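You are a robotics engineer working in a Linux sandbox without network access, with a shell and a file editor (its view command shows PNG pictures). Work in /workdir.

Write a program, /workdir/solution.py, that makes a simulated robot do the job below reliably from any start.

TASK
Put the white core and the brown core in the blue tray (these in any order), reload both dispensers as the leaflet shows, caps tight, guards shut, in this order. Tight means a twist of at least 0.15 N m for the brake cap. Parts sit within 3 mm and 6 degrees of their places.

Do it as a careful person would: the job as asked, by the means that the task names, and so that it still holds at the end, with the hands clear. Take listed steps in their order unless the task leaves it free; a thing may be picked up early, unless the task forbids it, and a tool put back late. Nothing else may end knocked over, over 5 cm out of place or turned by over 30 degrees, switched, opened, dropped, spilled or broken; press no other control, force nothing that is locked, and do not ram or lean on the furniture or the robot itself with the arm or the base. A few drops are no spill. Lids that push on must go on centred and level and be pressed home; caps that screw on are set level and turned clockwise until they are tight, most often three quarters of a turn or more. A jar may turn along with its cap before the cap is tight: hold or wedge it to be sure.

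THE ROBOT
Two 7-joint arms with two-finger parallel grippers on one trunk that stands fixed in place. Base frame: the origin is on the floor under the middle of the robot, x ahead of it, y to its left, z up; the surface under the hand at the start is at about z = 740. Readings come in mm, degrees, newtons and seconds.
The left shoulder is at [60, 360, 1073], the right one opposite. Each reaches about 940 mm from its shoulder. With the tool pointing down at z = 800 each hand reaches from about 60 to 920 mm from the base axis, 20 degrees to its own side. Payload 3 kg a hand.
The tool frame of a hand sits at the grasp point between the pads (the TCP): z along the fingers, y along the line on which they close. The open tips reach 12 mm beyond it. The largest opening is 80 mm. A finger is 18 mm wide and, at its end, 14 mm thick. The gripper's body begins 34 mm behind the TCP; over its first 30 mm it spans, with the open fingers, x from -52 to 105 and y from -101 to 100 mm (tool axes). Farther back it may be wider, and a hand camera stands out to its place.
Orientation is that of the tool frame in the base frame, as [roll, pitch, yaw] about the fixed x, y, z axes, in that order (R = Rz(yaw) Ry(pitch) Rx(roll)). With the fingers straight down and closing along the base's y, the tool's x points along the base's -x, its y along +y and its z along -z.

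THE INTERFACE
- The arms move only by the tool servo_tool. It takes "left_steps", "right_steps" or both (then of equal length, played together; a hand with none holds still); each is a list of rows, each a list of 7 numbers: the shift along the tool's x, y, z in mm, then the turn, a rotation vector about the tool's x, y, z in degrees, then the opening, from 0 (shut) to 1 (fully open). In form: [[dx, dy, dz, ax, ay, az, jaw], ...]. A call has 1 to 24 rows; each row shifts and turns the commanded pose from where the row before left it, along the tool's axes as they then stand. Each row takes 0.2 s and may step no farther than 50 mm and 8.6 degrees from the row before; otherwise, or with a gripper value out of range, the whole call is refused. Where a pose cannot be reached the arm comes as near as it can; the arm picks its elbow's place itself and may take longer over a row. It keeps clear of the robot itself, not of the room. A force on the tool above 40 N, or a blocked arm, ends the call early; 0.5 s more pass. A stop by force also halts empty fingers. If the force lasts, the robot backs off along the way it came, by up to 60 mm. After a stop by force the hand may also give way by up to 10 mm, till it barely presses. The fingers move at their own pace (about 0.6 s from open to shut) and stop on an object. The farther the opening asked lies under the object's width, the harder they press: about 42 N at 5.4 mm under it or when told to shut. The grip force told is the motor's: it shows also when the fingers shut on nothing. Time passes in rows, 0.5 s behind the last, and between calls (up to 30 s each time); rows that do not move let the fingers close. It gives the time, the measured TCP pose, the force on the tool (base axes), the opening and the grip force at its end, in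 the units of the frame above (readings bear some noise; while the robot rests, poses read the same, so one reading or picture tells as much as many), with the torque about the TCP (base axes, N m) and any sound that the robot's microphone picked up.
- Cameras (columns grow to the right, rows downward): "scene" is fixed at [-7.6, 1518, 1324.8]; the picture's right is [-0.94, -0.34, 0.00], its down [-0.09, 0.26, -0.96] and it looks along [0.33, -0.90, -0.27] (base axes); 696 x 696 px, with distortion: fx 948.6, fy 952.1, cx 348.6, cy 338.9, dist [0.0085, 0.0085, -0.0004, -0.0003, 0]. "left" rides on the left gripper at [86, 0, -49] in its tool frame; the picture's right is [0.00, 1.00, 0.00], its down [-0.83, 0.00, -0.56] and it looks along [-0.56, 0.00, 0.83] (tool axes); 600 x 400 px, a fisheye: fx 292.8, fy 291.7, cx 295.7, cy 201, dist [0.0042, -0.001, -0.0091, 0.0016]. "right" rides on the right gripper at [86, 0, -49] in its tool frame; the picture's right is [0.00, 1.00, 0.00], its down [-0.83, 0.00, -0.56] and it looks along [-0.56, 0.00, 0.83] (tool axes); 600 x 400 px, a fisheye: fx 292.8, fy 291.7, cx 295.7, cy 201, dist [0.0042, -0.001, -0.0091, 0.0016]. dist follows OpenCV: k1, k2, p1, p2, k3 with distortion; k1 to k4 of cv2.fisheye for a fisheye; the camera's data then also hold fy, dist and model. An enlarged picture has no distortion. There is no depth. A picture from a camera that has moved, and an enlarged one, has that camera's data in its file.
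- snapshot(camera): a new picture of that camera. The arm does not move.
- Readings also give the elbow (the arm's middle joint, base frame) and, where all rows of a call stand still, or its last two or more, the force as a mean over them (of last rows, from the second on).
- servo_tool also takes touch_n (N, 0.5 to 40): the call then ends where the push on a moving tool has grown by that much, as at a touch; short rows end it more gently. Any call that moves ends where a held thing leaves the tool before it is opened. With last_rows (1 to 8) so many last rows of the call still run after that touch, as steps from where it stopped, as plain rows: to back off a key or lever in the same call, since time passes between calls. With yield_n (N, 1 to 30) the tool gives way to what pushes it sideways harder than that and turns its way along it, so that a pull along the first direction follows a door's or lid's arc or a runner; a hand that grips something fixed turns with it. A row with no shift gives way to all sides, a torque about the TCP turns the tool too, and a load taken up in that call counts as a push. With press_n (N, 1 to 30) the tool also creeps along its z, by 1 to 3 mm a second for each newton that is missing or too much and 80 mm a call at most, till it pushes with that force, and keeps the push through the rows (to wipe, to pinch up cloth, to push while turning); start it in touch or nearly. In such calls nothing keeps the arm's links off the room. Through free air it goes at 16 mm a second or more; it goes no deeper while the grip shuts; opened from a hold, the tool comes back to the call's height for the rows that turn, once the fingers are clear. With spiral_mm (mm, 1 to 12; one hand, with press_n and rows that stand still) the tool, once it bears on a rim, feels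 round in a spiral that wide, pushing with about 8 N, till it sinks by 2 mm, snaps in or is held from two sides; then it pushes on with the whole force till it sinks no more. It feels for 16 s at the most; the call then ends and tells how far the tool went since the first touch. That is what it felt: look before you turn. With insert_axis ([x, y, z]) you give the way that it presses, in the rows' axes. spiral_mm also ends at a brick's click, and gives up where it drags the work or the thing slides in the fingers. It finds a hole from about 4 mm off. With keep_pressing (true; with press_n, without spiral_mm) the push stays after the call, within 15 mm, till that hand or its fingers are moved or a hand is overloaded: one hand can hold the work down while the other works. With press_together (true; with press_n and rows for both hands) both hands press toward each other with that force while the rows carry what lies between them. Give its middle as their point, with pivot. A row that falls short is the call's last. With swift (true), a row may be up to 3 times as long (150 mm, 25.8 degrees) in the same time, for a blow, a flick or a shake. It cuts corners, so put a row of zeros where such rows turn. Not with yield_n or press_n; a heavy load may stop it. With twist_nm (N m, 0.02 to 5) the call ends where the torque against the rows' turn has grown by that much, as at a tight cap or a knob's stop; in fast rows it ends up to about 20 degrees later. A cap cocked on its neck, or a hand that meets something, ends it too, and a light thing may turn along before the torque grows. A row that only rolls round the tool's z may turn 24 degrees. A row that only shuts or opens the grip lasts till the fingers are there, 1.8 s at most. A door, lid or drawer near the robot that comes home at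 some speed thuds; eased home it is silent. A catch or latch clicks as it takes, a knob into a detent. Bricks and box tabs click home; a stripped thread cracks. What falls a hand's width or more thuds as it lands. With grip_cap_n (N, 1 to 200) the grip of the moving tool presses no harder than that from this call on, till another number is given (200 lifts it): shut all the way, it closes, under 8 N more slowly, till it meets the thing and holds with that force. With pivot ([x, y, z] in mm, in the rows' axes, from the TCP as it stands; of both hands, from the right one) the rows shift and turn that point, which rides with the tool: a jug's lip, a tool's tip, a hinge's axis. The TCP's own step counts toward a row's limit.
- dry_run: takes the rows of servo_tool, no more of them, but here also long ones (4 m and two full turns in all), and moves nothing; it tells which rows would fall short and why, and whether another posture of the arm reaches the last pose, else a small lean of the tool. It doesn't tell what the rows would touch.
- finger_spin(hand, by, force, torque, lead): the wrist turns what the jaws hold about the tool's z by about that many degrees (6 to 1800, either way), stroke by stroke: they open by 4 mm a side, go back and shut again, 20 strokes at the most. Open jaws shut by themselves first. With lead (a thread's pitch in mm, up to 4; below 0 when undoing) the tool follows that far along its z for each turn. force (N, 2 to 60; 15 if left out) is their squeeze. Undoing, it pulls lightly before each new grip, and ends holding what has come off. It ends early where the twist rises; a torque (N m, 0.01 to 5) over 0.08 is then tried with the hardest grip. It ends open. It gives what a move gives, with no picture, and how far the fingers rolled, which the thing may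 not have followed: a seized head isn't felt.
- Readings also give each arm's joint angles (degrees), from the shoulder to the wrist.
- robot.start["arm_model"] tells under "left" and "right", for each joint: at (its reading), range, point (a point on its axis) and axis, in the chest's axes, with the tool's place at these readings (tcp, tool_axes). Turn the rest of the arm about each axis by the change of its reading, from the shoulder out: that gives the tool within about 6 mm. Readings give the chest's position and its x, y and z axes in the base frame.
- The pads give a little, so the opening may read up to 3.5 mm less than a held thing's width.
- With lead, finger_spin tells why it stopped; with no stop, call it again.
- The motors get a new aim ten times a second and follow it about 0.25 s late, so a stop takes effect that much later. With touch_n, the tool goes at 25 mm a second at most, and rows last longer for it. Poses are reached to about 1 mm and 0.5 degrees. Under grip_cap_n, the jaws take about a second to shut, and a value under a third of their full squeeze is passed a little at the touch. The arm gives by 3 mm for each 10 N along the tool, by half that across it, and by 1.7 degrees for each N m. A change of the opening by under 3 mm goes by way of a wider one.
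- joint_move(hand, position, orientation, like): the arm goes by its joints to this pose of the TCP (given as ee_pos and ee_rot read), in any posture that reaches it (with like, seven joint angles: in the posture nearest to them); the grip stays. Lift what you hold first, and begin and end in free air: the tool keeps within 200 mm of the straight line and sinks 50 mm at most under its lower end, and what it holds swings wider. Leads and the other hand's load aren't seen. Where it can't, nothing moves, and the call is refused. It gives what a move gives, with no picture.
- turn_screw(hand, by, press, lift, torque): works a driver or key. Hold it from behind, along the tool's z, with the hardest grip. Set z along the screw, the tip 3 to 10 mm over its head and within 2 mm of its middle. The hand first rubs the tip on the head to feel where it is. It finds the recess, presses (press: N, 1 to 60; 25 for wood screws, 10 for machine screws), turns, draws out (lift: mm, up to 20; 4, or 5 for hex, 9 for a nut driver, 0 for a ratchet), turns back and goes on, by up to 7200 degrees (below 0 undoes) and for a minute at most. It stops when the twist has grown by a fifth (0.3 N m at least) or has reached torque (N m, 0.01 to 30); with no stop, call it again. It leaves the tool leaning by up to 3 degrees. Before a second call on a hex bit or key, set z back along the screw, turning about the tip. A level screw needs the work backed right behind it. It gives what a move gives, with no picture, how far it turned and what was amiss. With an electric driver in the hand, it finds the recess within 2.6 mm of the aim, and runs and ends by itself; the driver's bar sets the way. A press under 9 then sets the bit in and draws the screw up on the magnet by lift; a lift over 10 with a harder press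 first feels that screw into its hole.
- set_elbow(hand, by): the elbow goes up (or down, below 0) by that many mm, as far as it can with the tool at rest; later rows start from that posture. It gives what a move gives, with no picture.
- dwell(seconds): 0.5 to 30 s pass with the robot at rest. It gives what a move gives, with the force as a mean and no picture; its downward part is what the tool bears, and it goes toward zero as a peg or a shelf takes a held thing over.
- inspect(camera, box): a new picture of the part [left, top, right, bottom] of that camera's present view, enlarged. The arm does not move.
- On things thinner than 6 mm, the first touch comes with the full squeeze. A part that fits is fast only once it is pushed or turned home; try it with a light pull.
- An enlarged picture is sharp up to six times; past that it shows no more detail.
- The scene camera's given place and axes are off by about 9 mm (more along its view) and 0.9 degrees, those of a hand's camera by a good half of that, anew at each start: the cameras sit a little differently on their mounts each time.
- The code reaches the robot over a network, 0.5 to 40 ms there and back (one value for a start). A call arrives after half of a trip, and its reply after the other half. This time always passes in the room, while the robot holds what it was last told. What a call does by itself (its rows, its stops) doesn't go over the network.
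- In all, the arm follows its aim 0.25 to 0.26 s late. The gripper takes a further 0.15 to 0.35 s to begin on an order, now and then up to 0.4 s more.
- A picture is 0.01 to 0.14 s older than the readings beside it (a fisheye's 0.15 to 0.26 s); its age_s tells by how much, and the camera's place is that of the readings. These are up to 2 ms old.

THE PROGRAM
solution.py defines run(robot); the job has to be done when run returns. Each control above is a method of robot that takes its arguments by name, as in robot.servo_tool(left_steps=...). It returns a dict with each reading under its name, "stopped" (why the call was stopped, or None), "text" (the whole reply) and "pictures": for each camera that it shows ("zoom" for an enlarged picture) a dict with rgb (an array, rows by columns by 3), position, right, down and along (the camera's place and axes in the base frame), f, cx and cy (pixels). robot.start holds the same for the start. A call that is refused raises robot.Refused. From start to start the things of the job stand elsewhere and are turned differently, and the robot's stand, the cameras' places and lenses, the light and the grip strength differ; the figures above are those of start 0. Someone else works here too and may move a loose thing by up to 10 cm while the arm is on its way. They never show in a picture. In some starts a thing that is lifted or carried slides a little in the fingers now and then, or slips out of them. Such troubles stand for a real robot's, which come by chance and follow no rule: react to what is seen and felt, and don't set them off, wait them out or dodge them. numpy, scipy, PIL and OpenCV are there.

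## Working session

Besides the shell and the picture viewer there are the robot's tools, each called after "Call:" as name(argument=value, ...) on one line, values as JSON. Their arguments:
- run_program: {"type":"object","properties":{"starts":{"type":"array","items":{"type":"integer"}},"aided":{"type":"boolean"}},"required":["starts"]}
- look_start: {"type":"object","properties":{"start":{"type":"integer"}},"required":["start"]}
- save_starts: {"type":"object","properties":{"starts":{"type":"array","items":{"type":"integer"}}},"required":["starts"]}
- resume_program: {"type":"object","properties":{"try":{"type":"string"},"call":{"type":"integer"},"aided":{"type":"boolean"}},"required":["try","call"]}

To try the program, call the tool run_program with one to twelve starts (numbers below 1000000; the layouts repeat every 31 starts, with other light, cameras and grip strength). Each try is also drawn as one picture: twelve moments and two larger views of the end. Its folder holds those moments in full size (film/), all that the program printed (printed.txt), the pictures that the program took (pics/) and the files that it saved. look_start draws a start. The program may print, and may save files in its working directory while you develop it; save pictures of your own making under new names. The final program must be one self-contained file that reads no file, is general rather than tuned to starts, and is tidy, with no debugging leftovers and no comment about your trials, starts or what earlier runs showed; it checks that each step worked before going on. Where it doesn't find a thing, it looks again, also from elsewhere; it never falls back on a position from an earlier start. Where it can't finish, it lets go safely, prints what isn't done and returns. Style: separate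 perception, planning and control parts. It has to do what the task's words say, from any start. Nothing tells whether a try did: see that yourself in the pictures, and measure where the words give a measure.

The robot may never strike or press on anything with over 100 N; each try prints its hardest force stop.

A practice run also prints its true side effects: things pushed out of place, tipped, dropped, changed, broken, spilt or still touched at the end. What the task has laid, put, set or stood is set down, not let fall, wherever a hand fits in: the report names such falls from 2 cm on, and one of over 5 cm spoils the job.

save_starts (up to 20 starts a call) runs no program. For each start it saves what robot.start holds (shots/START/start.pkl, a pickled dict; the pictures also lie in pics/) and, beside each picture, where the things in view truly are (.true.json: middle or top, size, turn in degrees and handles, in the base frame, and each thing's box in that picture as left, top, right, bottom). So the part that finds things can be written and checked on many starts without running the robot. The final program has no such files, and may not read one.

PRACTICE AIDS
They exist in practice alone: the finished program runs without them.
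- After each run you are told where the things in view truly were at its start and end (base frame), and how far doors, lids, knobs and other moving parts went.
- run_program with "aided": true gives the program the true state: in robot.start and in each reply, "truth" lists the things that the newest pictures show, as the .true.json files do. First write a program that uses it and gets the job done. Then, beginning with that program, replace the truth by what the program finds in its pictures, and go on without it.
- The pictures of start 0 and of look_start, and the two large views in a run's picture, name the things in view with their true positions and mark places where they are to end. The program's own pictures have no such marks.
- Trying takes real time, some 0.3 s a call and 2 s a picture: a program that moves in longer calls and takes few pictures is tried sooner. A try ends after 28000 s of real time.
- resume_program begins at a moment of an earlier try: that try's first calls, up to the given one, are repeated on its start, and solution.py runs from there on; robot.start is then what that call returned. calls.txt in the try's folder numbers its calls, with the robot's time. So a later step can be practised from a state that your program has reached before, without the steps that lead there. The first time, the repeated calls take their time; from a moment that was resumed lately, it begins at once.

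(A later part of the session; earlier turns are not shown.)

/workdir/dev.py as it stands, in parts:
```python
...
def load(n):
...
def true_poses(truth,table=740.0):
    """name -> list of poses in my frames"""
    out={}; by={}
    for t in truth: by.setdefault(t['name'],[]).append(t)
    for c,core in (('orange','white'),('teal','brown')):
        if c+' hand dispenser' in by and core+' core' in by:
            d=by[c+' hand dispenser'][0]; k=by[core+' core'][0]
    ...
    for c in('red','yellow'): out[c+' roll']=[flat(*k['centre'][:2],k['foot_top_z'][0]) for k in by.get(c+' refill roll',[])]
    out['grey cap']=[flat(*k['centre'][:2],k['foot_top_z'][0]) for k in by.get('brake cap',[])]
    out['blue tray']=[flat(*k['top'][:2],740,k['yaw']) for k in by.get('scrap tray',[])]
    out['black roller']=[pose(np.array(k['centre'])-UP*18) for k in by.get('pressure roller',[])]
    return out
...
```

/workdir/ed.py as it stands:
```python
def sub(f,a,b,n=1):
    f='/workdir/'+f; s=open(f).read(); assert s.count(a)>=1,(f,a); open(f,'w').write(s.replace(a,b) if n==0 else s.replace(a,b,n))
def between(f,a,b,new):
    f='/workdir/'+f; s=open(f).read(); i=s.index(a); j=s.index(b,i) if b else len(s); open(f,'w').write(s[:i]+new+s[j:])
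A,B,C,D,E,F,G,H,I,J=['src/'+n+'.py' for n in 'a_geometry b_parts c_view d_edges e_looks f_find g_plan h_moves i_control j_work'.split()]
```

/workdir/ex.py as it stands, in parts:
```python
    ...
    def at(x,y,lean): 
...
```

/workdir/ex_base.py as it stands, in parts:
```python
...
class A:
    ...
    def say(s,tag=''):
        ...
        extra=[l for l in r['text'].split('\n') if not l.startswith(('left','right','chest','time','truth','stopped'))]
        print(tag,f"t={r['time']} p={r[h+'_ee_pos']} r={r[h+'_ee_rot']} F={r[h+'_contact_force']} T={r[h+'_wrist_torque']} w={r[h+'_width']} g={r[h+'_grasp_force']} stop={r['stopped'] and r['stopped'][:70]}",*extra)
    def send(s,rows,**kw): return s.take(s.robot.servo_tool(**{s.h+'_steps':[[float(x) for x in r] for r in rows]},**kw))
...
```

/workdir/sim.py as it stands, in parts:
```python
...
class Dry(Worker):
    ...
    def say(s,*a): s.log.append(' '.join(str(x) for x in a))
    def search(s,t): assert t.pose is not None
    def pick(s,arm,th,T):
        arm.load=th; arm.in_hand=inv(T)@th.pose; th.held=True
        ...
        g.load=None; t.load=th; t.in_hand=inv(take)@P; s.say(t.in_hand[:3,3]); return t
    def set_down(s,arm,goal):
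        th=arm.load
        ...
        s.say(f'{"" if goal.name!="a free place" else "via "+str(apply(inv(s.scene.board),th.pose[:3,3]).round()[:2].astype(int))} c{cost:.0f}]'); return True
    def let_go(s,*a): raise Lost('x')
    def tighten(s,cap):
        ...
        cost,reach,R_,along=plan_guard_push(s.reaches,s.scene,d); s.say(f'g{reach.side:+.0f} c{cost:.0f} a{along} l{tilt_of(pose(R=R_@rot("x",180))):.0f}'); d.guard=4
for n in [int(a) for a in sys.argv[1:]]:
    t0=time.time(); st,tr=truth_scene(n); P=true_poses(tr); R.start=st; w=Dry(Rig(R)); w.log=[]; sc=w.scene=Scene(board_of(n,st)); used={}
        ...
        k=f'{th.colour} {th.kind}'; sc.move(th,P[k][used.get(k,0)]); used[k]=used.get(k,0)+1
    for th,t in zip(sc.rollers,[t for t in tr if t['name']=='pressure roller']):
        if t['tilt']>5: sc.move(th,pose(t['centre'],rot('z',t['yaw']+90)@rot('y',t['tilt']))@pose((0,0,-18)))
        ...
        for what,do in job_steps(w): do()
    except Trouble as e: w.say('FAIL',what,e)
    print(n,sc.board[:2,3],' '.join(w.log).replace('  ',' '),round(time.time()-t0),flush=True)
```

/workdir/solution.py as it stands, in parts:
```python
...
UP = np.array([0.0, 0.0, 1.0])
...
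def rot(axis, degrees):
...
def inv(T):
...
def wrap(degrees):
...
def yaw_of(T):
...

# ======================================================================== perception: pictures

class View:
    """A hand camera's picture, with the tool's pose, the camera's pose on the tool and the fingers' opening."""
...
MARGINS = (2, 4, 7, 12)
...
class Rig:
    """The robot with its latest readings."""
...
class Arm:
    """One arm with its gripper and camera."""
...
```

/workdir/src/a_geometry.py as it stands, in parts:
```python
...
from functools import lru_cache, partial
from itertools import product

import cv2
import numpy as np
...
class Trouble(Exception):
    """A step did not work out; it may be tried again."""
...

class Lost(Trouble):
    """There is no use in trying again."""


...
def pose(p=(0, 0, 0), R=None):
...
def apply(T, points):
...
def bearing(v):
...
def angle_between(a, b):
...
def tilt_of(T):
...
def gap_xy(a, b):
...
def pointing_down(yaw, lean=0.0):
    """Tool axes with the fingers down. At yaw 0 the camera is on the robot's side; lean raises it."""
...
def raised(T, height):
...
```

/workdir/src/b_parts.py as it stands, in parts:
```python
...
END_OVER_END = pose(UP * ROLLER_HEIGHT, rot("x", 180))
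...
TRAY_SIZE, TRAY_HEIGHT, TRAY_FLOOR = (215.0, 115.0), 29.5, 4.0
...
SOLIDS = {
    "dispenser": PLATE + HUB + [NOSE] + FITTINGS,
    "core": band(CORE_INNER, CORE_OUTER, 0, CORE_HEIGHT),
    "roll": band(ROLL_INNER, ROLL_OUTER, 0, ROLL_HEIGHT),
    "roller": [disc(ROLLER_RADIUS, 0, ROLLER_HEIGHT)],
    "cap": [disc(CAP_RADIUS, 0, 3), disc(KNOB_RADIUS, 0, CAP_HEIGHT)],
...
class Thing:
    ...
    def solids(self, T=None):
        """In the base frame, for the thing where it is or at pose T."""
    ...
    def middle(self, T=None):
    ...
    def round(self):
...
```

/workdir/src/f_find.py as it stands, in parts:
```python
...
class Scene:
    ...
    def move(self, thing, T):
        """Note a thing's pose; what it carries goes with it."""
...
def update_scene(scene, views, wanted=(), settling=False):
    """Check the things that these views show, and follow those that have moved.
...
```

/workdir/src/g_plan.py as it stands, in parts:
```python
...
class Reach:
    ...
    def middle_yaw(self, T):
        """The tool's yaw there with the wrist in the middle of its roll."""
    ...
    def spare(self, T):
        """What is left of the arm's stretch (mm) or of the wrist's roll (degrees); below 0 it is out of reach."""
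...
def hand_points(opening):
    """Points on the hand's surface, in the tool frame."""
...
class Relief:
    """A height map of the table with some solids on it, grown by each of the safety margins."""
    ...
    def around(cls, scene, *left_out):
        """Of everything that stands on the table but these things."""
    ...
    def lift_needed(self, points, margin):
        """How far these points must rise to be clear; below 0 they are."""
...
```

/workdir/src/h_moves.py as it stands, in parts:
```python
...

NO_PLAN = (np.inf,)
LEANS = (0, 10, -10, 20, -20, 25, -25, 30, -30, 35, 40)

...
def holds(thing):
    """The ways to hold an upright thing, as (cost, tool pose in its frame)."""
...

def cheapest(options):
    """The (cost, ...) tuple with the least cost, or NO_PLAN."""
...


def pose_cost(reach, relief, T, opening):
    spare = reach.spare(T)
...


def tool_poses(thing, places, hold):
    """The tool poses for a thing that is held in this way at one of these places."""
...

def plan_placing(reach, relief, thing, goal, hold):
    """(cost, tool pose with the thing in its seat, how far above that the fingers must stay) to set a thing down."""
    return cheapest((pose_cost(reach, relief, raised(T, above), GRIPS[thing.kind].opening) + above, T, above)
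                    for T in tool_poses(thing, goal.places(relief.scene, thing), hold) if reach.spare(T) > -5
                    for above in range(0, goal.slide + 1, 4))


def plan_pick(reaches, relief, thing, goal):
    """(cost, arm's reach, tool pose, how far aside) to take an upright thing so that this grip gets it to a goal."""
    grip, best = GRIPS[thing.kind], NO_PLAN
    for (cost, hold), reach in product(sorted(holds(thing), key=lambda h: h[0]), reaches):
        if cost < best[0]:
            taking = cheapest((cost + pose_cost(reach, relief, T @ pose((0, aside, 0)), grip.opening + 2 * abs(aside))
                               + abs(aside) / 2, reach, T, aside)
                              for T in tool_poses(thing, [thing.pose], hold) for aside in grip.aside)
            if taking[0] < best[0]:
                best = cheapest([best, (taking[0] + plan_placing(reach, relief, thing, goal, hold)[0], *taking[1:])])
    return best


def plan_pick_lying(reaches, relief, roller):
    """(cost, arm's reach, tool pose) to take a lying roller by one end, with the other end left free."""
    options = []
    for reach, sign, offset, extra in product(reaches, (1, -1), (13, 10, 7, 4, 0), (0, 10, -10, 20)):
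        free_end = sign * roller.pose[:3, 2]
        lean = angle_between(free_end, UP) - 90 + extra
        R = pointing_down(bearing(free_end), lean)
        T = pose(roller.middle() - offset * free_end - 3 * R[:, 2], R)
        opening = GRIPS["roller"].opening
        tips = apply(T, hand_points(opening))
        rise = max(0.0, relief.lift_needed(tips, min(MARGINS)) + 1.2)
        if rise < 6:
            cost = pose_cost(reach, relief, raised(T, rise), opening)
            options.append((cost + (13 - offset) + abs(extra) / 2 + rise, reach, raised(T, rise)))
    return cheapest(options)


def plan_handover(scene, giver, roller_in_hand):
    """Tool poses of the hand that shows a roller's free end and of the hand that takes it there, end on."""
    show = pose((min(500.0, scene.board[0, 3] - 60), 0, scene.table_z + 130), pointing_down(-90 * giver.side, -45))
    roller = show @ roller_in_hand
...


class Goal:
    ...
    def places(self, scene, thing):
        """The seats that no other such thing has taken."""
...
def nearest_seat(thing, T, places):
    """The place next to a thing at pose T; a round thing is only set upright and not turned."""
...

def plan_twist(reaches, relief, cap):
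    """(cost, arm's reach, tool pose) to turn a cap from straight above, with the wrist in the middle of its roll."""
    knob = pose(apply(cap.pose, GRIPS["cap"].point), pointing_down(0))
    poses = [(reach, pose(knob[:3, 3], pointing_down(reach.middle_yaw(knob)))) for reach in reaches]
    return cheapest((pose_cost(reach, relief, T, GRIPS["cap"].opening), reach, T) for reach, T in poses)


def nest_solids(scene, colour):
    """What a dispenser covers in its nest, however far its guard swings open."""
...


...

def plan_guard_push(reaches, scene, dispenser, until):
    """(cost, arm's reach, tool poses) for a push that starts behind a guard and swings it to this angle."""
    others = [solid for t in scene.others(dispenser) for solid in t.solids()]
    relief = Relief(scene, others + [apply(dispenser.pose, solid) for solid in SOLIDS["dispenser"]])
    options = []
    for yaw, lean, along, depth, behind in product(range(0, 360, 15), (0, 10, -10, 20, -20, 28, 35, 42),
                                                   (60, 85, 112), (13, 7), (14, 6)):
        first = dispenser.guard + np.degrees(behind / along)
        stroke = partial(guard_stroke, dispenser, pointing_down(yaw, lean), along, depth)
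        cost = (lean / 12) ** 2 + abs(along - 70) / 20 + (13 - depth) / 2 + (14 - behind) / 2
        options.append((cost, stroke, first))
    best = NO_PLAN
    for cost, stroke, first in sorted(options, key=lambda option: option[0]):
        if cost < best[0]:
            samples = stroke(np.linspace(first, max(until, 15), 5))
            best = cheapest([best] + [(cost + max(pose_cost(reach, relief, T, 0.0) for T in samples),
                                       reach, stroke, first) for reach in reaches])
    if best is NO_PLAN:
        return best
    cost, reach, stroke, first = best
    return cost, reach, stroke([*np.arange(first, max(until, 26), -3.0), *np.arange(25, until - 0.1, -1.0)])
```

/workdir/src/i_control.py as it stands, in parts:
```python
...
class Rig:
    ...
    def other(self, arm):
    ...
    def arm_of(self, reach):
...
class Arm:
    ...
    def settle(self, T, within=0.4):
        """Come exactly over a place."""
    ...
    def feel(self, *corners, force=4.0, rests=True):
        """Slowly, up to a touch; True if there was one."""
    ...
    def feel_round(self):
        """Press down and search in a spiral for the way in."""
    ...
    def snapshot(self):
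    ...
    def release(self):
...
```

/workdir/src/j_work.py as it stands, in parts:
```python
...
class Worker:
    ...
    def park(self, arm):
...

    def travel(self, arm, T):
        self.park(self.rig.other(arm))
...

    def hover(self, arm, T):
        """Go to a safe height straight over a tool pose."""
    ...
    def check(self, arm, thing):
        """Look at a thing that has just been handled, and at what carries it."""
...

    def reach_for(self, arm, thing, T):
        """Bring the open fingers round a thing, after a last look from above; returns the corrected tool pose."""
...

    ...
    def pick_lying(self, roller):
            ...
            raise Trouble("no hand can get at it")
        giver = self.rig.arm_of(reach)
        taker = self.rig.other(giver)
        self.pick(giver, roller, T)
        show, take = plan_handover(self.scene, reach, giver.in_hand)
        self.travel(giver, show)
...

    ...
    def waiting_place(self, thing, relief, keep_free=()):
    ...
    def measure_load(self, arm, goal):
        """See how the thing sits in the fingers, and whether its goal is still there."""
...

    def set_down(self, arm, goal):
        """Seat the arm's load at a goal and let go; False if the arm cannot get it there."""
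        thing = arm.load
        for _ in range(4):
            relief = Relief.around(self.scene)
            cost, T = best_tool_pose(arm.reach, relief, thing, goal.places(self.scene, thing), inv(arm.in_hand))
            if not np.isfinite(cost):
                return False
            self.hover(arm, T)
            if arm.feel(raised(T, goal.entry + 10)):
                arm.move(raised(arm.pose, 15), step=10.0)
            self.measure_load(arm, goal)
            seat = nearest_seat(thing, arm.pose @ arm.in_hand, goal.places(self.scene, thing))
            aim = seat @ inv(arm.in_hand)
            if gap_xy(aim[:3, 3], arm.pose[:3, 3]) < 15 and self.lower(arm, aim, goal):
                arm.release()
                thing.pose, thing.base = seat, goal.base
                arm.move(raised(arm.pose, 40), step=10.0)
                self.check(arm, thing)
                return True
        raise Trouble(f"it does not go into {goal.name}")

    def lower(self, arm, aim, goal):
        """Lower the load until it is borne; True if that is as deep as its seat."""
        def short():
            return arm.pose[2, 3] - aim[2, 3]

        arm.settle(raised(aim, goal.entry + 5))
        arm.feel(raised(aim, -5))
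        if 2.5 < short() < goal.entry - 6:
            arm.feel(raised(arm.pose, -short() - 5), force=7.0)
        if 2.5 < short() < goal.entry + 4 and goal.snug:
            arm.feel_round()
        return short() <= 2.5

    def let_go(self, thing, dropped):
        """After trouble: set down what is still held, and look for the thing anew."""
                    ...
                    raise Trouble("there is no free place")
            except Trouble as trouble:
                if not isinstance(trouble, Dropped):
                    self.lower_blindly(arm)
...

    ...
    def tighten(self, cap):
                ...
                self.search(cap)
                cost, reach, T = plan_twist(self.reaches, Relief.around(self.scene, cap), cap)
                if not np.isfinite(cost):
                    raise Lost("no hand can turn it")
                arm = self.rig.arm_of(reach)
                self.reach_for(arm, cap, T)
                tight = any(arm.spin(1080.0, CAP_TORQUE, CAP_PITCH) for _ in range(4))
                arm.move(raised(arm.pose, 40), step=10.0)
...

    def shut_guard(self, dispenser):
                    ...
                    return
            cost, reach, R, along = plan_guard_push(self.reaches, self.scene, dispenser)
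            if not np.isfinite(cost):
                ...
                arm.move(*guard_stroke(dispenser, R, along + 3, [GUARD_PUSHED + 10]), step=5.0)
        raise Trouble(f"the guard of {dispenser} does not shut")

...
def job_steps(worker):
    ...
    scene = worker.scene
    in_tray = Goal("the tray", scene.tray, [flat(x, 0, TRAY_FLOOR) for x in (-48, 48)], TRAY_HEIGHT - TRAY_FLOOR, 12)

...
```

```bash
cd /workdir && export OMP_NUM_THREADS=1 OPENBLAS_NUM_THREADS=1 && python - <<'EOF'
from ed import *
sub(A,'from itertools import product\n','from itertools import product\nfrom types import SimpleNamespace as Plan\n')
sub(A,'class Lost(Trouble):','class Lost(Exception):')
sub(H,'NO_PLAN = (np.inf,)\n','')
between(H,'def cheapest','def pose_cost','''def cheapest(plans):
    """The plan that costs least, or None if none can be carried out."""
    return min((plan for plan in plans if plan and plan.cost < np.inf), key=lambda plan: plan.cost, default=None)


''')
between(H,'def plan_placing','def plan_handover','''def plan_placing(reach, relief, thing, goal, hold):
    """The tool's pose with a held thing in its seat, and how far above that the fingers must stay."""
    opening = GRIPS[thing.kind].opening
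    return cheapest(Plan(cost=pose_cost(reach, relief, raised(T, above), opening) + above, pose=T, above=above)
                    for T in tool_poses(thing, goal.places(relief.scene, thing), hold) if reach.spare(T) > -5
                    for above in range(0, goal.slide + 1, 4))


def pick_at(reach, relief, thing, T, cost, aside=0):
    """The plan to take a thing with the tool at pose T."""
    opening = GRIPS[thing.kind].opening + 2 * abs(aside)
    cost += pose_cost(reach, relief, T @ pose((0, aside, 0)), opening) + abs(aside) / 2
    return Plan(cost=cost, reach=reach, pose=T, aside=aside, opening=opening)


def plan_pick(reaches, relief, thing, goal):
    """How to take an upright thing so that the same grip sets it down at a goal."""
    best = None
    for (cost, hold), reach in product(sorted(holds(thing), key=lambda h: h[0]), reaches):
        if best and best.cost <= cost:
            break
        taking = cheapest(pick_at(reach, relief, thing, T, cost, aside) for T in tool_poses(thing, [thing.pose], hold)
                          if reach.spare(T) > 0 for aside in GRIPS[thing.kind].aside)
        placing = taking and cheapest([best, taking]) is taking and plan_placing(reach, relief, thing, goal, hold)
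        if placing:
            taking.cost += placing.cost
            best = cheapest([best, taking])
    return best


def plan_pick_lying(reaches, relief, roller):
    """How to take a lying roller by one end, with the other end left free."""
    plans = []
    for reach, sign, offset, extra in product(reaches, (1, -1), (13, 10, 7, 4, 0), (0, 10, -10, 20)):
        free_end = sign * roller.pose[:3, 2]
        R = pointing_down(bearing(free_end), angle_between(free_end, UP) - 90 + extra)
        T = pose(roller.middle() - offset * free_end - 3 * R[:, 2], R)
        rise = max(0.0, relief.lift_needed(apply(T, hand_points(GRIPS["roller"].opening)), min(MARGINS)) + 1.2)
        if rise < 6:
            plans.append(pick_at(reach, relief, roller, raised(T, rise), 13 - offset + abs(extra) / 2 + rise))
    return cheapest(plans)


''')
between(H,'def plan_twist','def nest_solids','''def plan_twist(reaches, relief, cap):
    """How to take a cap from straight above, with the wrist in the middle of its roll."""
    knob = pose(apply(cap.pose, GRIPS["cap"].point), pointing_down(0))
    return cheapest(pick_at(reach, relief, cap, pose(knob[:3, 3], pointing_down(reach.middle_yaw(knob))), 0)
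                    for reach in reaches)


''')
between(H,'def plan_guard_push',None,'''def plan_guard_push(reaches, scene, dispenser, until):
    """The tool's poses for a push that starts behind a guard and swings it to this angle."""
    others = [solid for t in scene.others(dispenser) for solid in t.solids()]
    relief = Relief(scene, others + [apply(dispenser.pose, solid) for solid in SOLIDS["dispenser"]])
    ways = [Plan(cost=(lean / 12) ** 2 + abs(along - 70) / 20 + (13 - depth) / 2 + (14 - behind) / 2,
                 first=dispenser.guard + np.degrees(behind / along),
                 stroke=partial(guard_stroke, dispenser, pointing_down(yaw, lean), along, depth))
            for yaw, lean, along, depth, behind
            in product(range(0, 360, 15), (0, 10, -10, 20, -20, 28, 35, 42), (60, 85, 112), (13, 7), (14, 6))]
    best = None
    for way in sorted(ways, key=lambda plan: plan.cost):
        if best and best.cost <= way.cost:
            break
        samples = way.stroke(np.linspace(way.first, max(until, 15), 5))
        best = cheapest([best] + [Plan(cost=way.cost + max(pose_cost(reach, relief, T, 0.0) for T in samples),
                                       reach=reach, way=way) for reach in reaches])
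    if best:
        best.poses = best.way.stroke([*np.arange(best.way.first, max(until, 26), -3.0), *np.arange(25, until - 1, -1)])
    return best
''')
between(J,'    def reach_for','        giver = self.rig.arm_of','''    def reach_for(self, thing, plan):
        """Bring the open fingers round a thing, after a last look from above; returns the arm and the pose to grip at."""
        arm, hold = self.rig.arm_of(plan.reach), inv(thing.pose) @ plan.pose
        before = {t: t.middle() for t in self.scene.things if t.pose is not None}
        aside = pose((0, plan.aside, 0))
        arm.opening = plan.opening
        self.hover(arm, plan.pose @ aside)
        update_scene(self.scene, [arm.snapshot()], [thing])
        if thing.pose is None or any(gap_xy(t.middle(), was) > 8 for t, was in before.items()):
            raise Trouble("things are not as they were")
        T = thing.pose @ hold @ aside
        arm.settle(raised(T, arm.pose[2, 3] - T[2, 3]), within=1.0)
        if arm.feel(T) and arm.pose[2, 3] > T[2, 3] + 3:
            raise Trouble("the fingers met something on the way down")
        return arm, thing.pose @ hold

    def pick(self, thing, plan):
        """Take a thing and lift it; returns the arm that holds it."""
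        if plan is None:
            raise Trouble("no hand can get at it")
        arm, T = self.reach_for(thing, plan)
        arm.take(thing, T)
        arm.move(raised(arm.pose, 45), step=9.0)
        return arm

    def pick_upright(self, thing, goal):
        """Take a thing with a grip that gets it to its goal, or else to a place from which another grip can."""
        relief = Relief.around(self.scene, thing)
        return self.pick(thing, plan_pick(self.reaches, relief, thing, goal)
                         or plan_pick(self.reaches, relief, thing, self.waiting_place(thing, relief)))

    def pick_lying(self, roller):
        """Take a lying roller with one hand and pass it, end on, to the other."""
''')
sub(J,'''        giver = self.rig.arm_of(reach)
        taker = self.rig.other(giver)
        self.pick(giver, roller, T)
        show, take = plan_handover(self.scene, reach, giver.in_hand)''','''        giver = self.pick(roller, plan_pick_lying(self.reaches, Relief.around(self.scene, roller), roller))
        taker = self.rig.other(giver)
        show, take = plan_handover(self.scene, giver.reach, giver.in_hand)''')
between(J,'    def set_down','    def let_go','''    def set_down(self, arm, goal):
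        """Seat the arm's load at a goal and let go; False if the arm cannot get it there."""
        thing = arm.load
        for _ in range(4):
            plan = plan_placing(arm.reach, Relief.around(self.scene), thing, goal, inv(arm.in_hand))
            if plan is None:
                return False
            self.hover(arm, plan.pose)
            if arm.feel(raised(plan.pose, goal.entry + 10)):
                arm.move(raised(arm.pose, 15), step=10.0)
            self.measure_load(arm, goal)
            seat = nearest_seat(thing, arm.pose @ arm.in_hand, goal.places(self.scene, thing))
            aim = seat @ inv(arm.in_hand)
            if gap_xy(aim[:3, 3], arm.pose[:3, 3]) < 15 and self.lower(arm, aim, goal, plan.above):
                arm.release()
                thing.pose, thing.base = seat, goal.base
                arm.move(raised(arm.pose, 40), step=10.0)
                self.check(arm, thing)
                return True
        raise Trouble(f"it does not go into {goal.name}")

    def lower(self, arm, aim, goal, above):
        """Lower the load until it is borne, or is as near to that as the fingers have room; True if it got there."""
        def short():
            return arm.pose[2, 3] - aim[2, 3]

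        end = above or -5
        arm.settle(raised(aim, goal.entry + 5))
        arm.feel(raised(aim, end))
        if above + 2.5 < short() < goal.entry - 6:
            arm.feel(raised(arm.pose, end - short()), force=7.0)
        if above + 2.5 < short() < goal.entry + 4 and goal.snug:
            arm.feel_round()
        return short() <= above + 2.5

''')
sub(J,'''                cost, reach, T = plan_twist(self.reaches, Relief.around(self.scene, cap), cap)
                if not np.isfinite(cost):
                    raise Lost("no hand can turn it")
                arm = self.rig.arm_of(reach)
                self.reach_for(arm, cap, T)
''','''                plan = plan_twist(self.reaches, Relief.around(self.scene, cap), cap)
                if plan is None:
                    raise Lost(f"no hand can turn {cap}")
                arm, _ = self.reach_for(cap, plan)
''')
between(J,'            cost, reach, R, along = plan_guard_push','        raise Trouble(f"the guard of','''            plan = (plan_guard_push(self.reaches, self.scene, dispenser, GUARD_PUSHED)
                    or plan_guard_push(self.reaches, self.scene, dispenser, max(dispenser.guard - 25, GUARD_PUSHED)))
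            if plan is None:
                break
            arm = self.rig.arm_of(plan.reach)
            arm.opening = 0.0
            self.hover(arm, plan.poses[0])
            if not arm.feel(plan.poses[0]):
                arm.feel(*plan.poses[1:], force=6.0, rests=False)
                back = min(range(len(plan.poses)), key=lambda i: gap_xy(plan.poses[i][:3, 3], arm.pose[:3, 3])) - 6
                arm.move(plan.poses[max(back, 0)], step=5.0)
''')
sub(J,'TRAY_HEIGHT - TRAY_FLOOR, 12)','TRAY_HEIGHT - TRAY_FLOOR, 12, slide=8)')
between(J,'    except Trouble as trouble:\n        print(f"Stopped',None,'''    except (Trouble, Lost) as trouble:
        print(f"Stopped: {trouble}. Not done:", "; ".join(what for what, _ in steps))
    worker.stand_clear()
''')
sub(J,'''    def travel(self, arm, T):''','''    def stand_clear(self):
        for arm in self.rig.arms if self.scene else ():
            try:
                if arm.load is not None:
                    self.let_go(arm.load, False)
                self.park(arm)
            except (Trouble, Lost) as trouble:
                print(f"The {arm.side} hand is not clear: {trouble}")

    def travel(self, arm, T):''')
between('sim.py','    def pick(s','for n in [int','''    def pick(s,th,plan):
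        if plan is None: raise Lost('no pick')
        arm=s.rig.arm_of(plan.reach); T=plan.pose
        arm.load=th; arm.in_hand=inv(T)@th.pose; th.held=True
        s.say(f'[{arm.side[0].upper()} {th.colour[0]}{th.kind[:3]} l{tilt_of(T@pose(R=rot("x",180))):.0f}'+(f' as{plan.aside}' if plan.aside else '')+(f' sp{plan.reach.spare(T):.0f}' if plan.reach.spare(T)<10 else '')); return arm
    def pick_lying(s,th):
        plan=plan_pick_lying(s.reaches,Relief.around(s.scene,th),th); g=s.pick(th,plan); s.say(f'lying {plan.cost:.0f}'); t=s.rig.other(g)
        show,take=plan_handover(s.scene,g.reach,g.in_hand); assert g.reach.spare(show)>0 and t.reach.spare(take)>0
        P=show@g.in_hand
        if P[:3,2]@take[:3,2]>0: P=P@END_OVER_END
        g.load=None; t.load=th; t.in_hand=inv(take)@P; return t
    def set_down(s,arm,goal):
        th=arm.load
        plan=plan_placing(arm.reach,Relief.around(s.scene),th,goal,inv(arm.in_hand))
        if plan is None: return False
        th.held=False; th.pose=plan.pose@arm.in_hand; th.guard=th.guard and 82; th.base=goal.base; arm.load=None; th.last_seen=th.middle()
        s.say(f'{"" if goal.name!="a free place" else "via "+str(apply(inv(s.scene.board),th.pose[:3,3]).round()[:2].astype(int))}'+(f' FALL{plan.above}' if plan.above else '')+f' c{plan.cost:.0f}]'); return True
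    def let_go(s,*a): raise Lost('x')
    def tighten(s,cap):
        p=plan_twist(s.reaches,Relief.around(s.scene,cap),cap); s.say(f'tw{p.reach.side:+.0f} sp{p.reach.spare(p.pose):.0f}')
    def shut_guard(s,d):
        for _ in range(3):
            p=plan_guard_push(s.reaches,s.scene,d,4)
            if p: s.say(f'g{p.reach.side:+.0f} c{p.cost:.0f}'); d.guard=4; return
            p=plan_guard_push(s.reaches,s.scene,d,d.guard-25)
            if not p: s.say('NOGUARD',d.guard); d.guard-=6; continue
            s.say(f'part{p.reach.side:+.0f} c{p.cost:.0f}'); d.guard-=25
''')
sub('sim.py','except Trouble as e','except (Trouble,Lost) as e')
EOF
(python sim.py 21 3 25 > o1 2>&1 &  python sim.py 30 17 20 > o2 2>&1; wait); cat o1 o2
```

```text
21 [793. -85.] [R wcor l10 c1] [R bcor l25 c2] [L brol l10 via [-99 87] c0] [R tdis l10 c0] [L odis l0 c1] [R brol l25 FALL16 c20] [L brol l30 c6] [R rrol l10 c4] [L yrol l0 c5] [L gcap l30 c1] tw-1 sp16 [L gcap l10 c0] tw+1 sp22 g-1 c14 NOGUARD 82 NOGUARD 76 NOGUARD 70 23
3 [743. -85.] [R wcor l25 c0] [R bcor l0 c3] [R brol l0 via [-105 -49] c0] [R tdis l0 c0] [L odis l0 c0] [R brol l25 FALL4 c10] [R brol l0 via [-105 -49] c0] [L brol l10 c4] [R rrol l10 c4] [L yrol l10 c4] [L gcap l10 c1] tw-1 sp62 [L gcap l10 c0] tw+1 sp69 g-1 c5 g+1 c12 12
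25 [693.  15.] [L wcor l10 via [-175 291] c0] [R wcor l10 c0] [R bcor l10 c1] [L brol l10 via [-15 -85] c0] [L brol l0 via [-95 83] c0] [R tdis l0 c0] [L odis l0 c1] [L brol l10 c2] [L brol l0 c2] [R rrol l10 c4] [L yrol l10 c4] [L gcap l0 c0] tw+1 sp77 [L gcap l35 sp4 c0] tw+1 sp142 g-1 c4 g+1 c2 10
30 [643. -85.] [R wcor l25 sp9 c0] [R bcor l0 c1] [R tdis l0 c0] [L odis l0 c0] [L brol l22 lying 4 c2] [R brol l20 c6] [R rrol l10 c4] [L yrol l10 c4] [L gcap l0 c0] tw+1 sp65 [L gcap l30 as20 sp4 c0] tw+1 sp142 g-1 c1 g+1 c1 7
17 [743. -35.] [L wcor l0 via [-177 261] c0] [R wcor l10 c1] [R bcor l25 c3] [L brol l10 via [-185 245] c0] [L brol l0 via [-97 61] c0] [R tdis l0 c0] [L odis l0 c1] [L brol l30 c7] [L brol l10 c2] [R rrol l10 c4] [L yrol l10 c4] [L gcap l20 c0] tw-1 sp42 [L gcap l0 c0] tw+1 sp85 g-1 c6 g+1 c8 14
20 [693. -35.] [L wcor l10 via [-167 309] c0] [R wcor l0 c0] [R bcor l0 c1] [L brol l0 via [-15 101] c0] [R tdis l0 c0] [L odis l0 c1] [R brol l10 c4] [L brol l0 c2] [R rrol l10 c4] [L yrol l10 c4] [L gcap l30 as10 sp5 c0] tw+1 sp52 [L gcap l0 c0] tw+1 sp133 g-1 c2 g+1 c3 12
```

```bash
cd /workdir && export OMP_NUM_THREADS=1 OPENBLAS_NUM_THREADS=1 && cat > dbg.py <<'EOF'


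# ------------------------------------------------------------------ development log
import pickle as _pk, time as _tm, traceback as _tb, copy as _cp
np.set_printoptions(precision=1, suppress=True, linewidth=250)
class _D: t=0.0; truth=None; n=0; calls=0; worker=None; depth=0
def _log(*a):
    with open('log.txt','a') as f: print(f'{_D.t:6.1f} #{_D.calls:<4}'+' '*_D.depth,*a,file=f)
_NAME={'dispenser':'{} hand dispenser','core':'{} core','roll':'{} refill roll','cap':'brake cap','roller':'pressure roller','tray':'scrap tray'}
def _err(th):
    if th.pose is None: return f'{th}: NONE'
    s=f'{th}: {th.pose[:3,3]} yaw {yaw_of(th.pose):.1f} tilt {tilt_of(th.pose):.1f}'+(f' guard {th.guard:.0f}' if th.guard is not None else '')
    c={'dispenser':(44.2,0,25),'cap':(0,0,11.5),'tray':(0,0,15),'roll':(0,0,17.5)}.get(th.kind,(0,0,18)); p=apply(th.pose,c)
    L=[t for t in _D.truth or [] if t['name']==_NAME[th.kind].format(th.colour)]
    if L:
        t=min(L,key=lambda t:gap_xy(t.get('centre',t.get('top')),p)); q=np.array(t.get('centre',t.get('top')),float)
        s+=f" | err {p-q} true tilt {t.get('tilt')}"+(f" yaw err {wrap(yaw_of(th.pose)-t['yaw']-90):.1f}" if th.kind=='dispenser' else '')
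    return s
_call=Rig.call
def _c(self,control,**a):
    _D.calls+=1
    try: return _call(self,control,**a)
    finally:
        r=self.reading; _D.t=r['time']; _D.truth=r.get('truth',_D.truth)
        side=a.get('hand') or ('left' if 'left_steps' in a else 'right')
        o={k:v for k,v in a.items() if not k.endswith('steps') and k!='hand'}
        _log('.',side[0].upper(),control[:5],len(a.get(side+'_steps',[])),o or '',np.array(r[side+'_ee_pos']),np.array(r[side+'_ee_rot']),'F',np.array(r[side+'_contact_force']),'w',r[side+'_width'],r['stopped'] or '',*[l for l in r['text'].split('\n') if 'sound' in l.lower() or 'heard' in l.lower() or 'microphone' in l.lower()])
Rig.call=_c
def _snap(self):
    _D.calls+=1
    r=self.rig.robot.snapshot(camera=self.side); picture=r['pictures'][self.side]; _D.truth=r.get('truth',_D.truth)
    if self.load is not None: self.load.pose=self.pose@self.in_hand
    v=View(picture,self.pose,self.mount,self.width); v.n=_D.n
    sc=_D.worker.scene
    state=sc and dict(board=sc.board,things=[dict(pose=t.pose,guard=t.guard,held=t.held,done=t.done,base=None if t.base is None else sc.things.index(t.base)) for t in sc.things])
    pic={k:x for k,x in picture.items() if k!='rgb'}; pic['png']=cv2.imencode('.png',np.asarray(picture['rgb']))[1]
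    with open('snaps.pkl','ab') as f: _pk.dump(dict(pic=pic,T=self.pose,mount=self.mount,w=self.width,side=self.side,state=state,truth=r.get('truth'),t=_D.t),f)
    _log('snap',_D.n,self.side); _D.n+=1
    return v
Arm.snapshot=_snap
def _wrap(name):
    f=getattr(Worker,name)
    def g(self,*a,**k):
        _D.worker=self
        _log('>',name,*[x.side if isinstance(x,Arm) else x.name if isinstance(x,Goal) else f'[cost {x.cost:.1f} spare {x.reach.spare(x.pose):.0f} aside {x.aside}]' if isinstance(x,Plan) else x[:3,3] if isinstance(x,np.ndarray) and x.shape==(4,4) else x for x in a]); _D.depth+=1
        try:
            r=f(self,*a,**k)
            if isinstance(r,bool): _log('=',name,r)
            return r
        except (Trouble,Lost) as e: _log('!',name,type(e).__name__,e); raise
        finally: _D.depth-=1
    setattr(Worker,name,g)
for _n in 'get_bearings put pick pick_lying set_down lower check let_go tighten shut_guard clear_nests measure_load'.split():
    if hasattr(Worker,_n): _wrap(_n)
_us=update_scene
def update_scene(scene,views,wanted=(),**k):
    t0=_tm.process_time(); was={t:t.pose for t in scene.things}
    r=_us(scene,views,wanted,**k)
    for t in scene.things:
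        if t in wanted or (t.pose is not was[t]): _log('see' if t in wanted else 'SEE-OTHER',_err(t),'' if t.pose is None or was[t] is None else f'moved {t.pose[:3,3]-was[t][:3,3]}')
    if _tm.process_time()-t0>3: _log('cpu',round(_tm.process_time()-t0,1))
    return r
_fih=fit_in_hand
def fit_in_hand(scene,thing,*a):
    f=_fih(scene,thing,*a)
    if f.pose is not None:
        th=_cp.copy(thing); th.pose=f.pose
        _log(f'in hand share {f.share:.2f} n {f.count} moved',f.pose[:3,3]-thing.pose[:3,3],_err(th))
    else: _log('in hand: no fit')
    return f
_ga=guard_angle
def guard_angle(d,views):
    r=_ga(d,views); _log('guard',d,r and round(r,1)); return r
_run=run
def run(robot):
    _D.truth=robot.start.get('truth')
    try: _run(robot)
    except Exception: _log(_tb.format_exc()); raise
    finally: _log('end'); print('time',round(_D.t),'calls',_D.calls,'pictures',_D.n)
EOF
cat > build.sh <<'EOF'
#!/bin/sh
cd /workdir; if [ "$1" = clean ]; then cat src/*.py > solution.py; else cat src/*.py dbg.py > solution.py; fi; python -m py_compile solution.py && python -m pyflakes solution.py 2>/dev/null; true
EOF
chmod +x build.sh; ./build.sh
```

```text
(no output)
```

Call:
run_program(starts=[4,0], aided=true)

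```text
start 4: the program ran to its end; ended at 386 s after 136 calls; force stops 0; side effects: none; picture: runs/025_start4/film.png
truly, at the start (base frame, mm): white core middle [381.0, 442.0, 770.0], turned 48.0 degrees; scrap tray top [690.0, -372.0, 744.0], turned -96.0 degrees; brown core middle [452.0, -407.0, 770.0], turned -66.0 degrees; orange hand dispenser middle [402.0, 403.0, 770.0], turned -152.0 degrees; pressure roller middle [472.0, -220.0, 758.0], turned 59.0 degrees; yellow refill roll middle [392.0, -77.0, 757.0], turned 106.0 degrees; teal hand dispenser middle [433.0, -366.0, 770.0], turned 24.0 degrees; pressure roller middle [385.0, 28.0, 758.0], turned 173.0 degrees; red refill roll middle [375.0, 187.0, 757.0], turned -140.0 degrees; brake cap middle [775.0, 294.0, 751.0], turned -148.0 degrees; brake cap middle [619.0, 263.0, 751.0], turned -176.0 degrees; leaflet middle [795.0, -23.0, 873.0], turned -90.0 degrees; orange hand dispenser guard middle [354.0, 319.0, 770.0], turned to 70.0 degrees (shut 14.0, open 70.0); teal hand dispenser guard middle [487.0, -286.0, 770.0], turned to 70.0 degrees (shut 14.0, open 70.0); blue tray middle [690.0, -372.0, 755.0], turned -96.0 degrees
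truly, at the end (base frame, mm): white core middle [381.0, 442.0, 770.0], turned 48.0 degrees; scrap tray top [690.0, -372.0, 744.0], turned -96.0 degrees; brown core middle [452.0, -407.0, 770.0], turned -66.0 degrees; orange hand dispenser middle [402.0, 403.0, 770.0], turned -152.0 degrees; pressure roller middle [472.0, -220.0, 758.0], turned 59.0 degrees; yellow refill roll middle [392.0, -77.0, 757.0], turned 106.0 degrees; teal hand dispenser middle [433.0, -366.0, 770.0], turned 24.0 degrees; pressure roller middle [385.0, 28.0, 758.0], turned 173.0 degrees; red refill roll middle [375.0, 187.0, 757.0], turned -140.0 degrees; brake cap middle [775.0, 294.0, 751.0], turned -148.0 degrees; brake cap middle [619.0, 263.0, 751.0], turned -176.0 degrees; orange hand dispenser guard middle [354.0, 319.0, 770.0], turned to 70.0 degrees (shut 14.0, open 70.0); teal hand dispenser guard middle [487.0, -286.0, 770.0], turned to 70.0 degrees (shut 14.0, open 70.0); end stop middle [535.0, -710.0, 773.0], turned -90.0 degrees; blue tray middle [690.0, -372.0, 755.0], turned -96.0 degrees
truly, parts that move: orange hand dispenser guard turns from 14 (shut) to 70 (open) degrees: 70 at the start, 70 to 70 on the way, 70 at the end; teal hand dispenser guard turns from 14 (shut) to 70 (open) degrees: 70 at the start, 70 to 70 on the way, 70 at the end
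the white core: the right arm fell short; trying again
the white core: the right arm fell short; trying again
the white core: the right arm fell short; trying again
the white core: the right arm fell short; trying again
the white core: the right arm fell short; trying again
the white core: the right arm fell short; trying again
the white core: the right arm fell short; trying again
the white core: the right arm fell short; trying again
Stopped: the white core did not get into the tray. Not done: the white core into the tray; the brown core into the tray; the teal dispenser into its nest; the orange dispenser into its nest; a roller onto the teal dispenser; a roller onto the orange dispenser; the red roll onto the teal dispenser; the yellow roll onto the orange dispenser; a cap onto the teal dispenser; the cap of the teal dispenser tight; a cap onto the orange dispenser; the cap of the orange dispenser tight; the guard of the teal dispenser shut; the guard of the orange dispenser shut
time 386 calls 136 pictures 40

start 0: the program ran to its end; ended at 762 s after 329 calls; force stops 0; side effects: none; picture: runs/025_start0/film.png
truly, at the start (base frame, mm): white core middle [520.0, 263.0, 770.0], turned -128.0 degrees; scrap tray top [644.0, -443.0, 744.0], turned -86.0 degrees; brown core middle [441.0, -454.0, 770.0], turned -81.0 degrees; orange hand dispenser middle [496.0, 302.0, 770.0], turned 32.0 degrees; pressure roller middle [562.0, 32.0, 748.0], turned 88.0 degrees; yellow refill roll middle [504.0, -150.0, 757.0], turned 90.0 degrees; teal hand dispenser middle [434.0, -409.0, 770.0], turned 9.0 degrees; pressure roller middle [459.0, -239.0, 772.0], turned -68.0 degrees; red refill roll middle [485.0, 11.0, 757.0], turned -81.0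 degrees; brake cap middle [823.0, 240.0, 751.0], turned 174.0 degrees; brake cap middle [684.0, 218.0, 751.0], turned 122.0 degrees; teal hand dispenser guard middle [506.0, -345.0, 770.0], turned to 70.0 degrees (shut 14.0, open 70.0); blue tray middle [644.0, -443.0, 755.0], turned -86.0 degrees; orange hand dispenser guard middle [539.0, 389.0, 770.0], turned to 70.0 degrees (shut 14.0, open 70.0); leaflet middle [890.0, -83.0, 873.0], turned -90.0 degrees
truly, at the end (base frame, mm): white core middle [648.0, -491.0, 762.0], turned 79.0 degrees; scrap tray top [644.0, -443.0, 744.0], turned -86.0 degrees; brown core middle [641.0, -396.0, 762.0], turned -133.0 degrees; orange hand dispenser middle [688.0, 54.0, 782.0], turned -90.0 degrees; pressure roller middle [719.0, -105.0, 760.0], turned -151.0 degrees; yellow refill roll middle [504.0, -150.0, 757.0], turned 90.0 degrees; teal hand dispenser middle [700.0, -170.0, 789.0], turned -57.0 degrees; pressure roller middle [459.0, -239.0, 772.0], turned -68.0 degrees; red refill roll middle [485.0, 11.0, 757.0], turned -81.0 degrees; brake cap middle [823.0, 240.0, 751.0], turned 174.0 degrees; brake cap middle [684.0, 217.0, 751.0], turned 122.0 degrees; blue tray middle [644.0, -443.0, 755.0], turned -86.0 degrees
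truly, parts that move: teal hand dispenser guard turns from 14 (shut) to 70 (open) degrees: 70 at the start, 64.7 to 74.3 on the way, 64.7 at the end; orange hand dispenser guard turns from 14 (shut) to 70 (open) degrees: 70 at the start, 70 to 74.9 on the way, 74.9 at the end; light switch rocker turns from -7 (shut) to 7 (open) degrees: 7 at the start, 7 to 7 on the way, 7 at the end; door lever turns from 0 (shut) to 40 (open) degrees: -0 at the start, -0 to -0 on the way, -0 at the end
Done: the white core into the tray
Done: the brown core into the tray
Done: the teal dispenser into its nest
the orange dispenser: it slipped out of the fingers; trying again
Done: the orange dispenser into its nest
the black roller: it does not go into its place on the pin; trying again
the black roller: it does not go into its place on the pin; trying again
the black roller: no hand can get at it; trying again
the black roller: no hand can get at it; trying again
the black roller: things are not as they were; trying again
the black roller: no hand can get at it; trying again
Stopped: the black roller did not get into its place on the pin. Not done: a roller onto the teal dispenser; a roller onto the orange dispenser; the red roll onto the teal dispenser; the yellow roll onto the orange dispenser; a cap onto the teal dispenser; the cap of the teal dispenser tight; a cap onto the orange dispenser; the cap of the orange dispenser tight; the guard of the teal dispenser shut; the guard of the orange dispenser shut
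time 762 calls 329 pictures 71
```

```bash
cd /workdir && head -75 runs/025_start4/log.txt | cut -c1-210
```

```text
   0.0 #0    > get_bearings
   1.4 #1     . L servo 4  [ 518.8  191.8 1019.9] [179.9   0.  180. ] F [-0.1 -0.1 -0.3] w 79.9 
   1.4 #2     snap 0 left
   3.0 #3     . R servo 5  [ 520.3 -191.4 1019. ] [-180.     0.1  180. ] F [ 0.5  0.9 -0.3] w 79.9 
   3.0 #4     snap 1 right
   7.5 #5     . R servo 11  [ 379.6 -478.1 1031.2] [-180.    0.  180.] F [ 0.1 -0.3  0.4] w 79.9 
  10.8 #6     . L servo 13  [573.   40.7 955.5] [179.9  -0.2  99.9] F [-0.3  0.1  0.1] w 79.9 
  10.8 #7     snap 2 left
  14.4 #8     . L servo 14  [593.8  41.9 953.2] [179.8   5.3  14.9] F [-0.1  0.9  0.7] w 79.9 
  14.4 #9     snap 3 left
  19.4 #10    . L servo 20  [518.7  90.6 940.3] [179.7  20.3 135.2] F [-0.2 -0.4  0.3] w 79.9 
  19.4 #11    snap 4 left
  23.1 #12    . L servo 14  [634.5  36.2 944.3] [ 179.9  -20.2 -180. ] F [-0.8  0.9 -0.6] w 79.9 
  23.1 #13    snap 5 left
  26.9 #14    . L servo 14  [560.5  14.2 953.2] [-179.9    4.9 -119.9] F [ 0.  -0.4 -0.3] w 79.9 
  26.9 #15    snap 6 left
  30.4 #16    . L servo 14  [436.2 116.2 995.5] [179.8 -20.2 179.9] F [-0.2  0.6  0.5] w 79.9 
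  30.4 #17    snap 7 left
  33.1 #18    . L servo 9  [436.7 355.7 994.6] [ 180.   -20.  -179.8] F [-0.7  0.6 -0.7] w 79.9 
  33.1 #19    snap 8 left
  35.4 #20    . L servo 8  [ 632.3  366.  1013.6] [ 179.8   -5.1 -180. ] F [-0.2  0.1 -0.2] w 79.9 
  35.4 #21    snap 9 left
  38.3 #22    . L servo 10  [ 380.8  479.5 1027.4] [-179.7    0.   179.6] F [-0.2 -0.8  0.8] w 79.9 
  42.0 #23    . R servo 15  [572.  -21.7 950.5] [-179.9    0.  -100. ] F [ 1.1 -0.7 -0.4] w 79.9 
  42.0 #24    snap 10 right
  45.8 #25    . R servo 14  [595.  -19.1 954.6] [-180.     5.1  -15. ] F [-0.5  0.4  0.2] w 79.9 
  45.8 #26    snap 11 right
  50.6 #27    . R servo 20  [517.7 -68.2 941.6] [ 179.9   20.  -135.1] F [ 1.2 -0.6  0.1] w 79.9 
  50.6 #28    snap 12 right
  54.3 #29    . R servo 14  [636.5 -13.9 943.9] [179.9 -20.2 180. ] F [1.5 0.  0.9] w 79.9 
  54.3 #30    snap 13 right
  57.5 #31    . R servo 12  [553.3   1.9 953.5] [179.9   5.4 134.8] F [ 0.4  0.2 -0.1] w 79.9 
  57.5 #32    snap 14 right
  60.6 #33    . R servo 12  [ 437.5 -213.1  994.4] [ 179.7  -20.1 -179.5] F [-0.2 -0.6  0. ] w 79.9 
  60.6 #34    snap 15 right
  63.1 #35    . R servo 9  [ 438.1 -446.5  996. ] [-179.9  -19.9  179.7] F [-0.1 -0.2  0.3] w 79.9 
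  63.1 #36    snap 16 right
  65.7 #37    . R servo 8  [ 634.9 -411.9 1012.5] [-179.9   -5.3 -179.8] F [ 0.   0.9 -0.3] w 79.9 
  65.7 #38    snap 17 right
  65.7 #38    guard the teal dispenser 70.1
  65.7 #38    guard the orange dispenser 68.8
  65.7 #38    see the teal dispenser: [ 452.  -408.1  739.7] yaw 114.5 tilt 0.0 guard 70 | err [ 0.7 -1.9 -5.3] true tilt 0 yaw err 0.5 
  65.7 #38    see the orange dispenser: [380.5 441.9 739.7] yaw -61.1 tilt 0.0 guard 69 | err [-0.2  0.2 -5.3] true tilt 0 yaw err 0.9 
  65.7 #38    see the white core: [380.4 442.8 753. ] yaw 0.7 tilt 2.1 | err [-0.6  0.1  1. ] true tilt 0 
  65.7 #38    see the brown core: [ 451.7 -407.8  751.7] yaw 114.5 tilt 0.0 | err [-0.3 -0.8 -0.3] true tilt 0 
  65.7 #38    see the red roll: [374.7 187.6 739.7] yaw 0.0 tilt 0.0 | err [-0.3  0.6  0.2] true tilt 0 
  65.7 #38    see the yellow roll: [392.  -76.9 739.7] yaw 0.0 tilt 0.0 | err [-0.   0.1  0.2] true tilt 0 
  65.7 #38    see the blue tray: [ 690.3 -372.2  739.7] yaw 83.9 tilt 0.0 | err [ 0.3 -0.2 10.7] true tilt None 
  65.7 #38    see the grey cap: [619.6 262.9 739.7] yaw 0.0 tilt 0.0 | err [ 0.6 -0.1  0.2] true tilt 0 
  65.7 #38    see the grey cap: [775.8 293.9 739.7] yaw 0.0 tilt 0.0 | err [ 0.8 -0.1  0.2] true tilt 0 
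  65.7 #38    see the black roller: [ 471.9 -219.6  739.7] yaw 0.0 tilt 0.0 | err [-0.1  0.4 -0.3] true tilt 0 
  65.7 #38    see the black roller: [384.7  28.  739.7] yaw 0.0 tilt 0.0 | err [-0.3 -0.  -0.3] true tilt 0 
  65.7 #38    cpu 24.4
  65.7 #38   > put the white core the tray
  65.7 #38    > pick the white core [cost 7.6 spare 8 aside 0]
  98.2 #39     . R servo 24  [344.1 421.3 828.2] [-178.7   21.5  -65.3] F [-0.6 -0.1 -0.4] w 16.3 
  98.2 #40     snap 18 right
  98.2 #40     see the white core: [380.3 441.3 751.7] yaw -61.1 tilt 0.0 | err [-0.7 -0.7 -0.3] true tilt 0 moved [-0.1 -1.4 -1.3]
  99.4 #41     . R servo 9  [344.3 421.3 828.7] [-178.6   21.6  -65.4] F [-0.3  0.6 -0.1] w 16.3 
 100.2 #42     . R servo 9  [344.3 421.3 828.6] [-178.6   21.6  -65.4] F [-0.5  0.6 -0.2] w 16.3 
 100.9 #43     . R servo 9  [344.3 421.3 828.6] [-178.6   21.6  -65.4] F [ 0.3  0.4 -0.5] w 16.3 
 100.9 #43     ! pick Trouble the right arm fell short
 100.9 #43    > let_go the white core False
 106.4 #44    . R servo 24  [363.8 -28.7 929.8] [-179.3    8.8 -132.8] F [-0.2 -0.2 -0.2] w 16.3 
 110.9 #45    . R servo 20  [ 382.8 -479.1 1028.3] [-180.     0.  -179.8] F [-0.1  0.9 -0.2] w 16.3 
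 115.4 #46    . L servo 19  [388.6 452.2 981.6] [-180.    -0.1   49.4] F [-0.5  0.2  1. ] w 79.9 
 115.4 #47    snap 19 left
 119.6 #48    . L servo 17  [401.8 427.4 983.4] [179.9  -9.7 149.3] F [0.  0.2 0.4] w 79.9 
 119.6 #49    snap 20 left
 123.6 #50    . L servo 16  [389.6 466.1 982.4] [ 179.8  -10.  -110.7] F [ 0.3 -0.5 -0.3] w 79.9 
 123.6 #51    snap 21 left
 123.6 #51    guard the orange dispenser 68.5
 123.6 #51    see the white core: [380.3 442.1 751.7] yaw -61.1 tilt 0.0 | err [-0.7  0.1 -0.3] true tilt 0 
 123.6 #51    > pick the white core [cost 10.4 spare 3 aside 0]
 128.2 #52     . L servo 13  [ 379.4  479.8 1029.3] [ 180.    -0.1 -180. ] F [ 0.5 -0.1  0.6] w 79.9 
```

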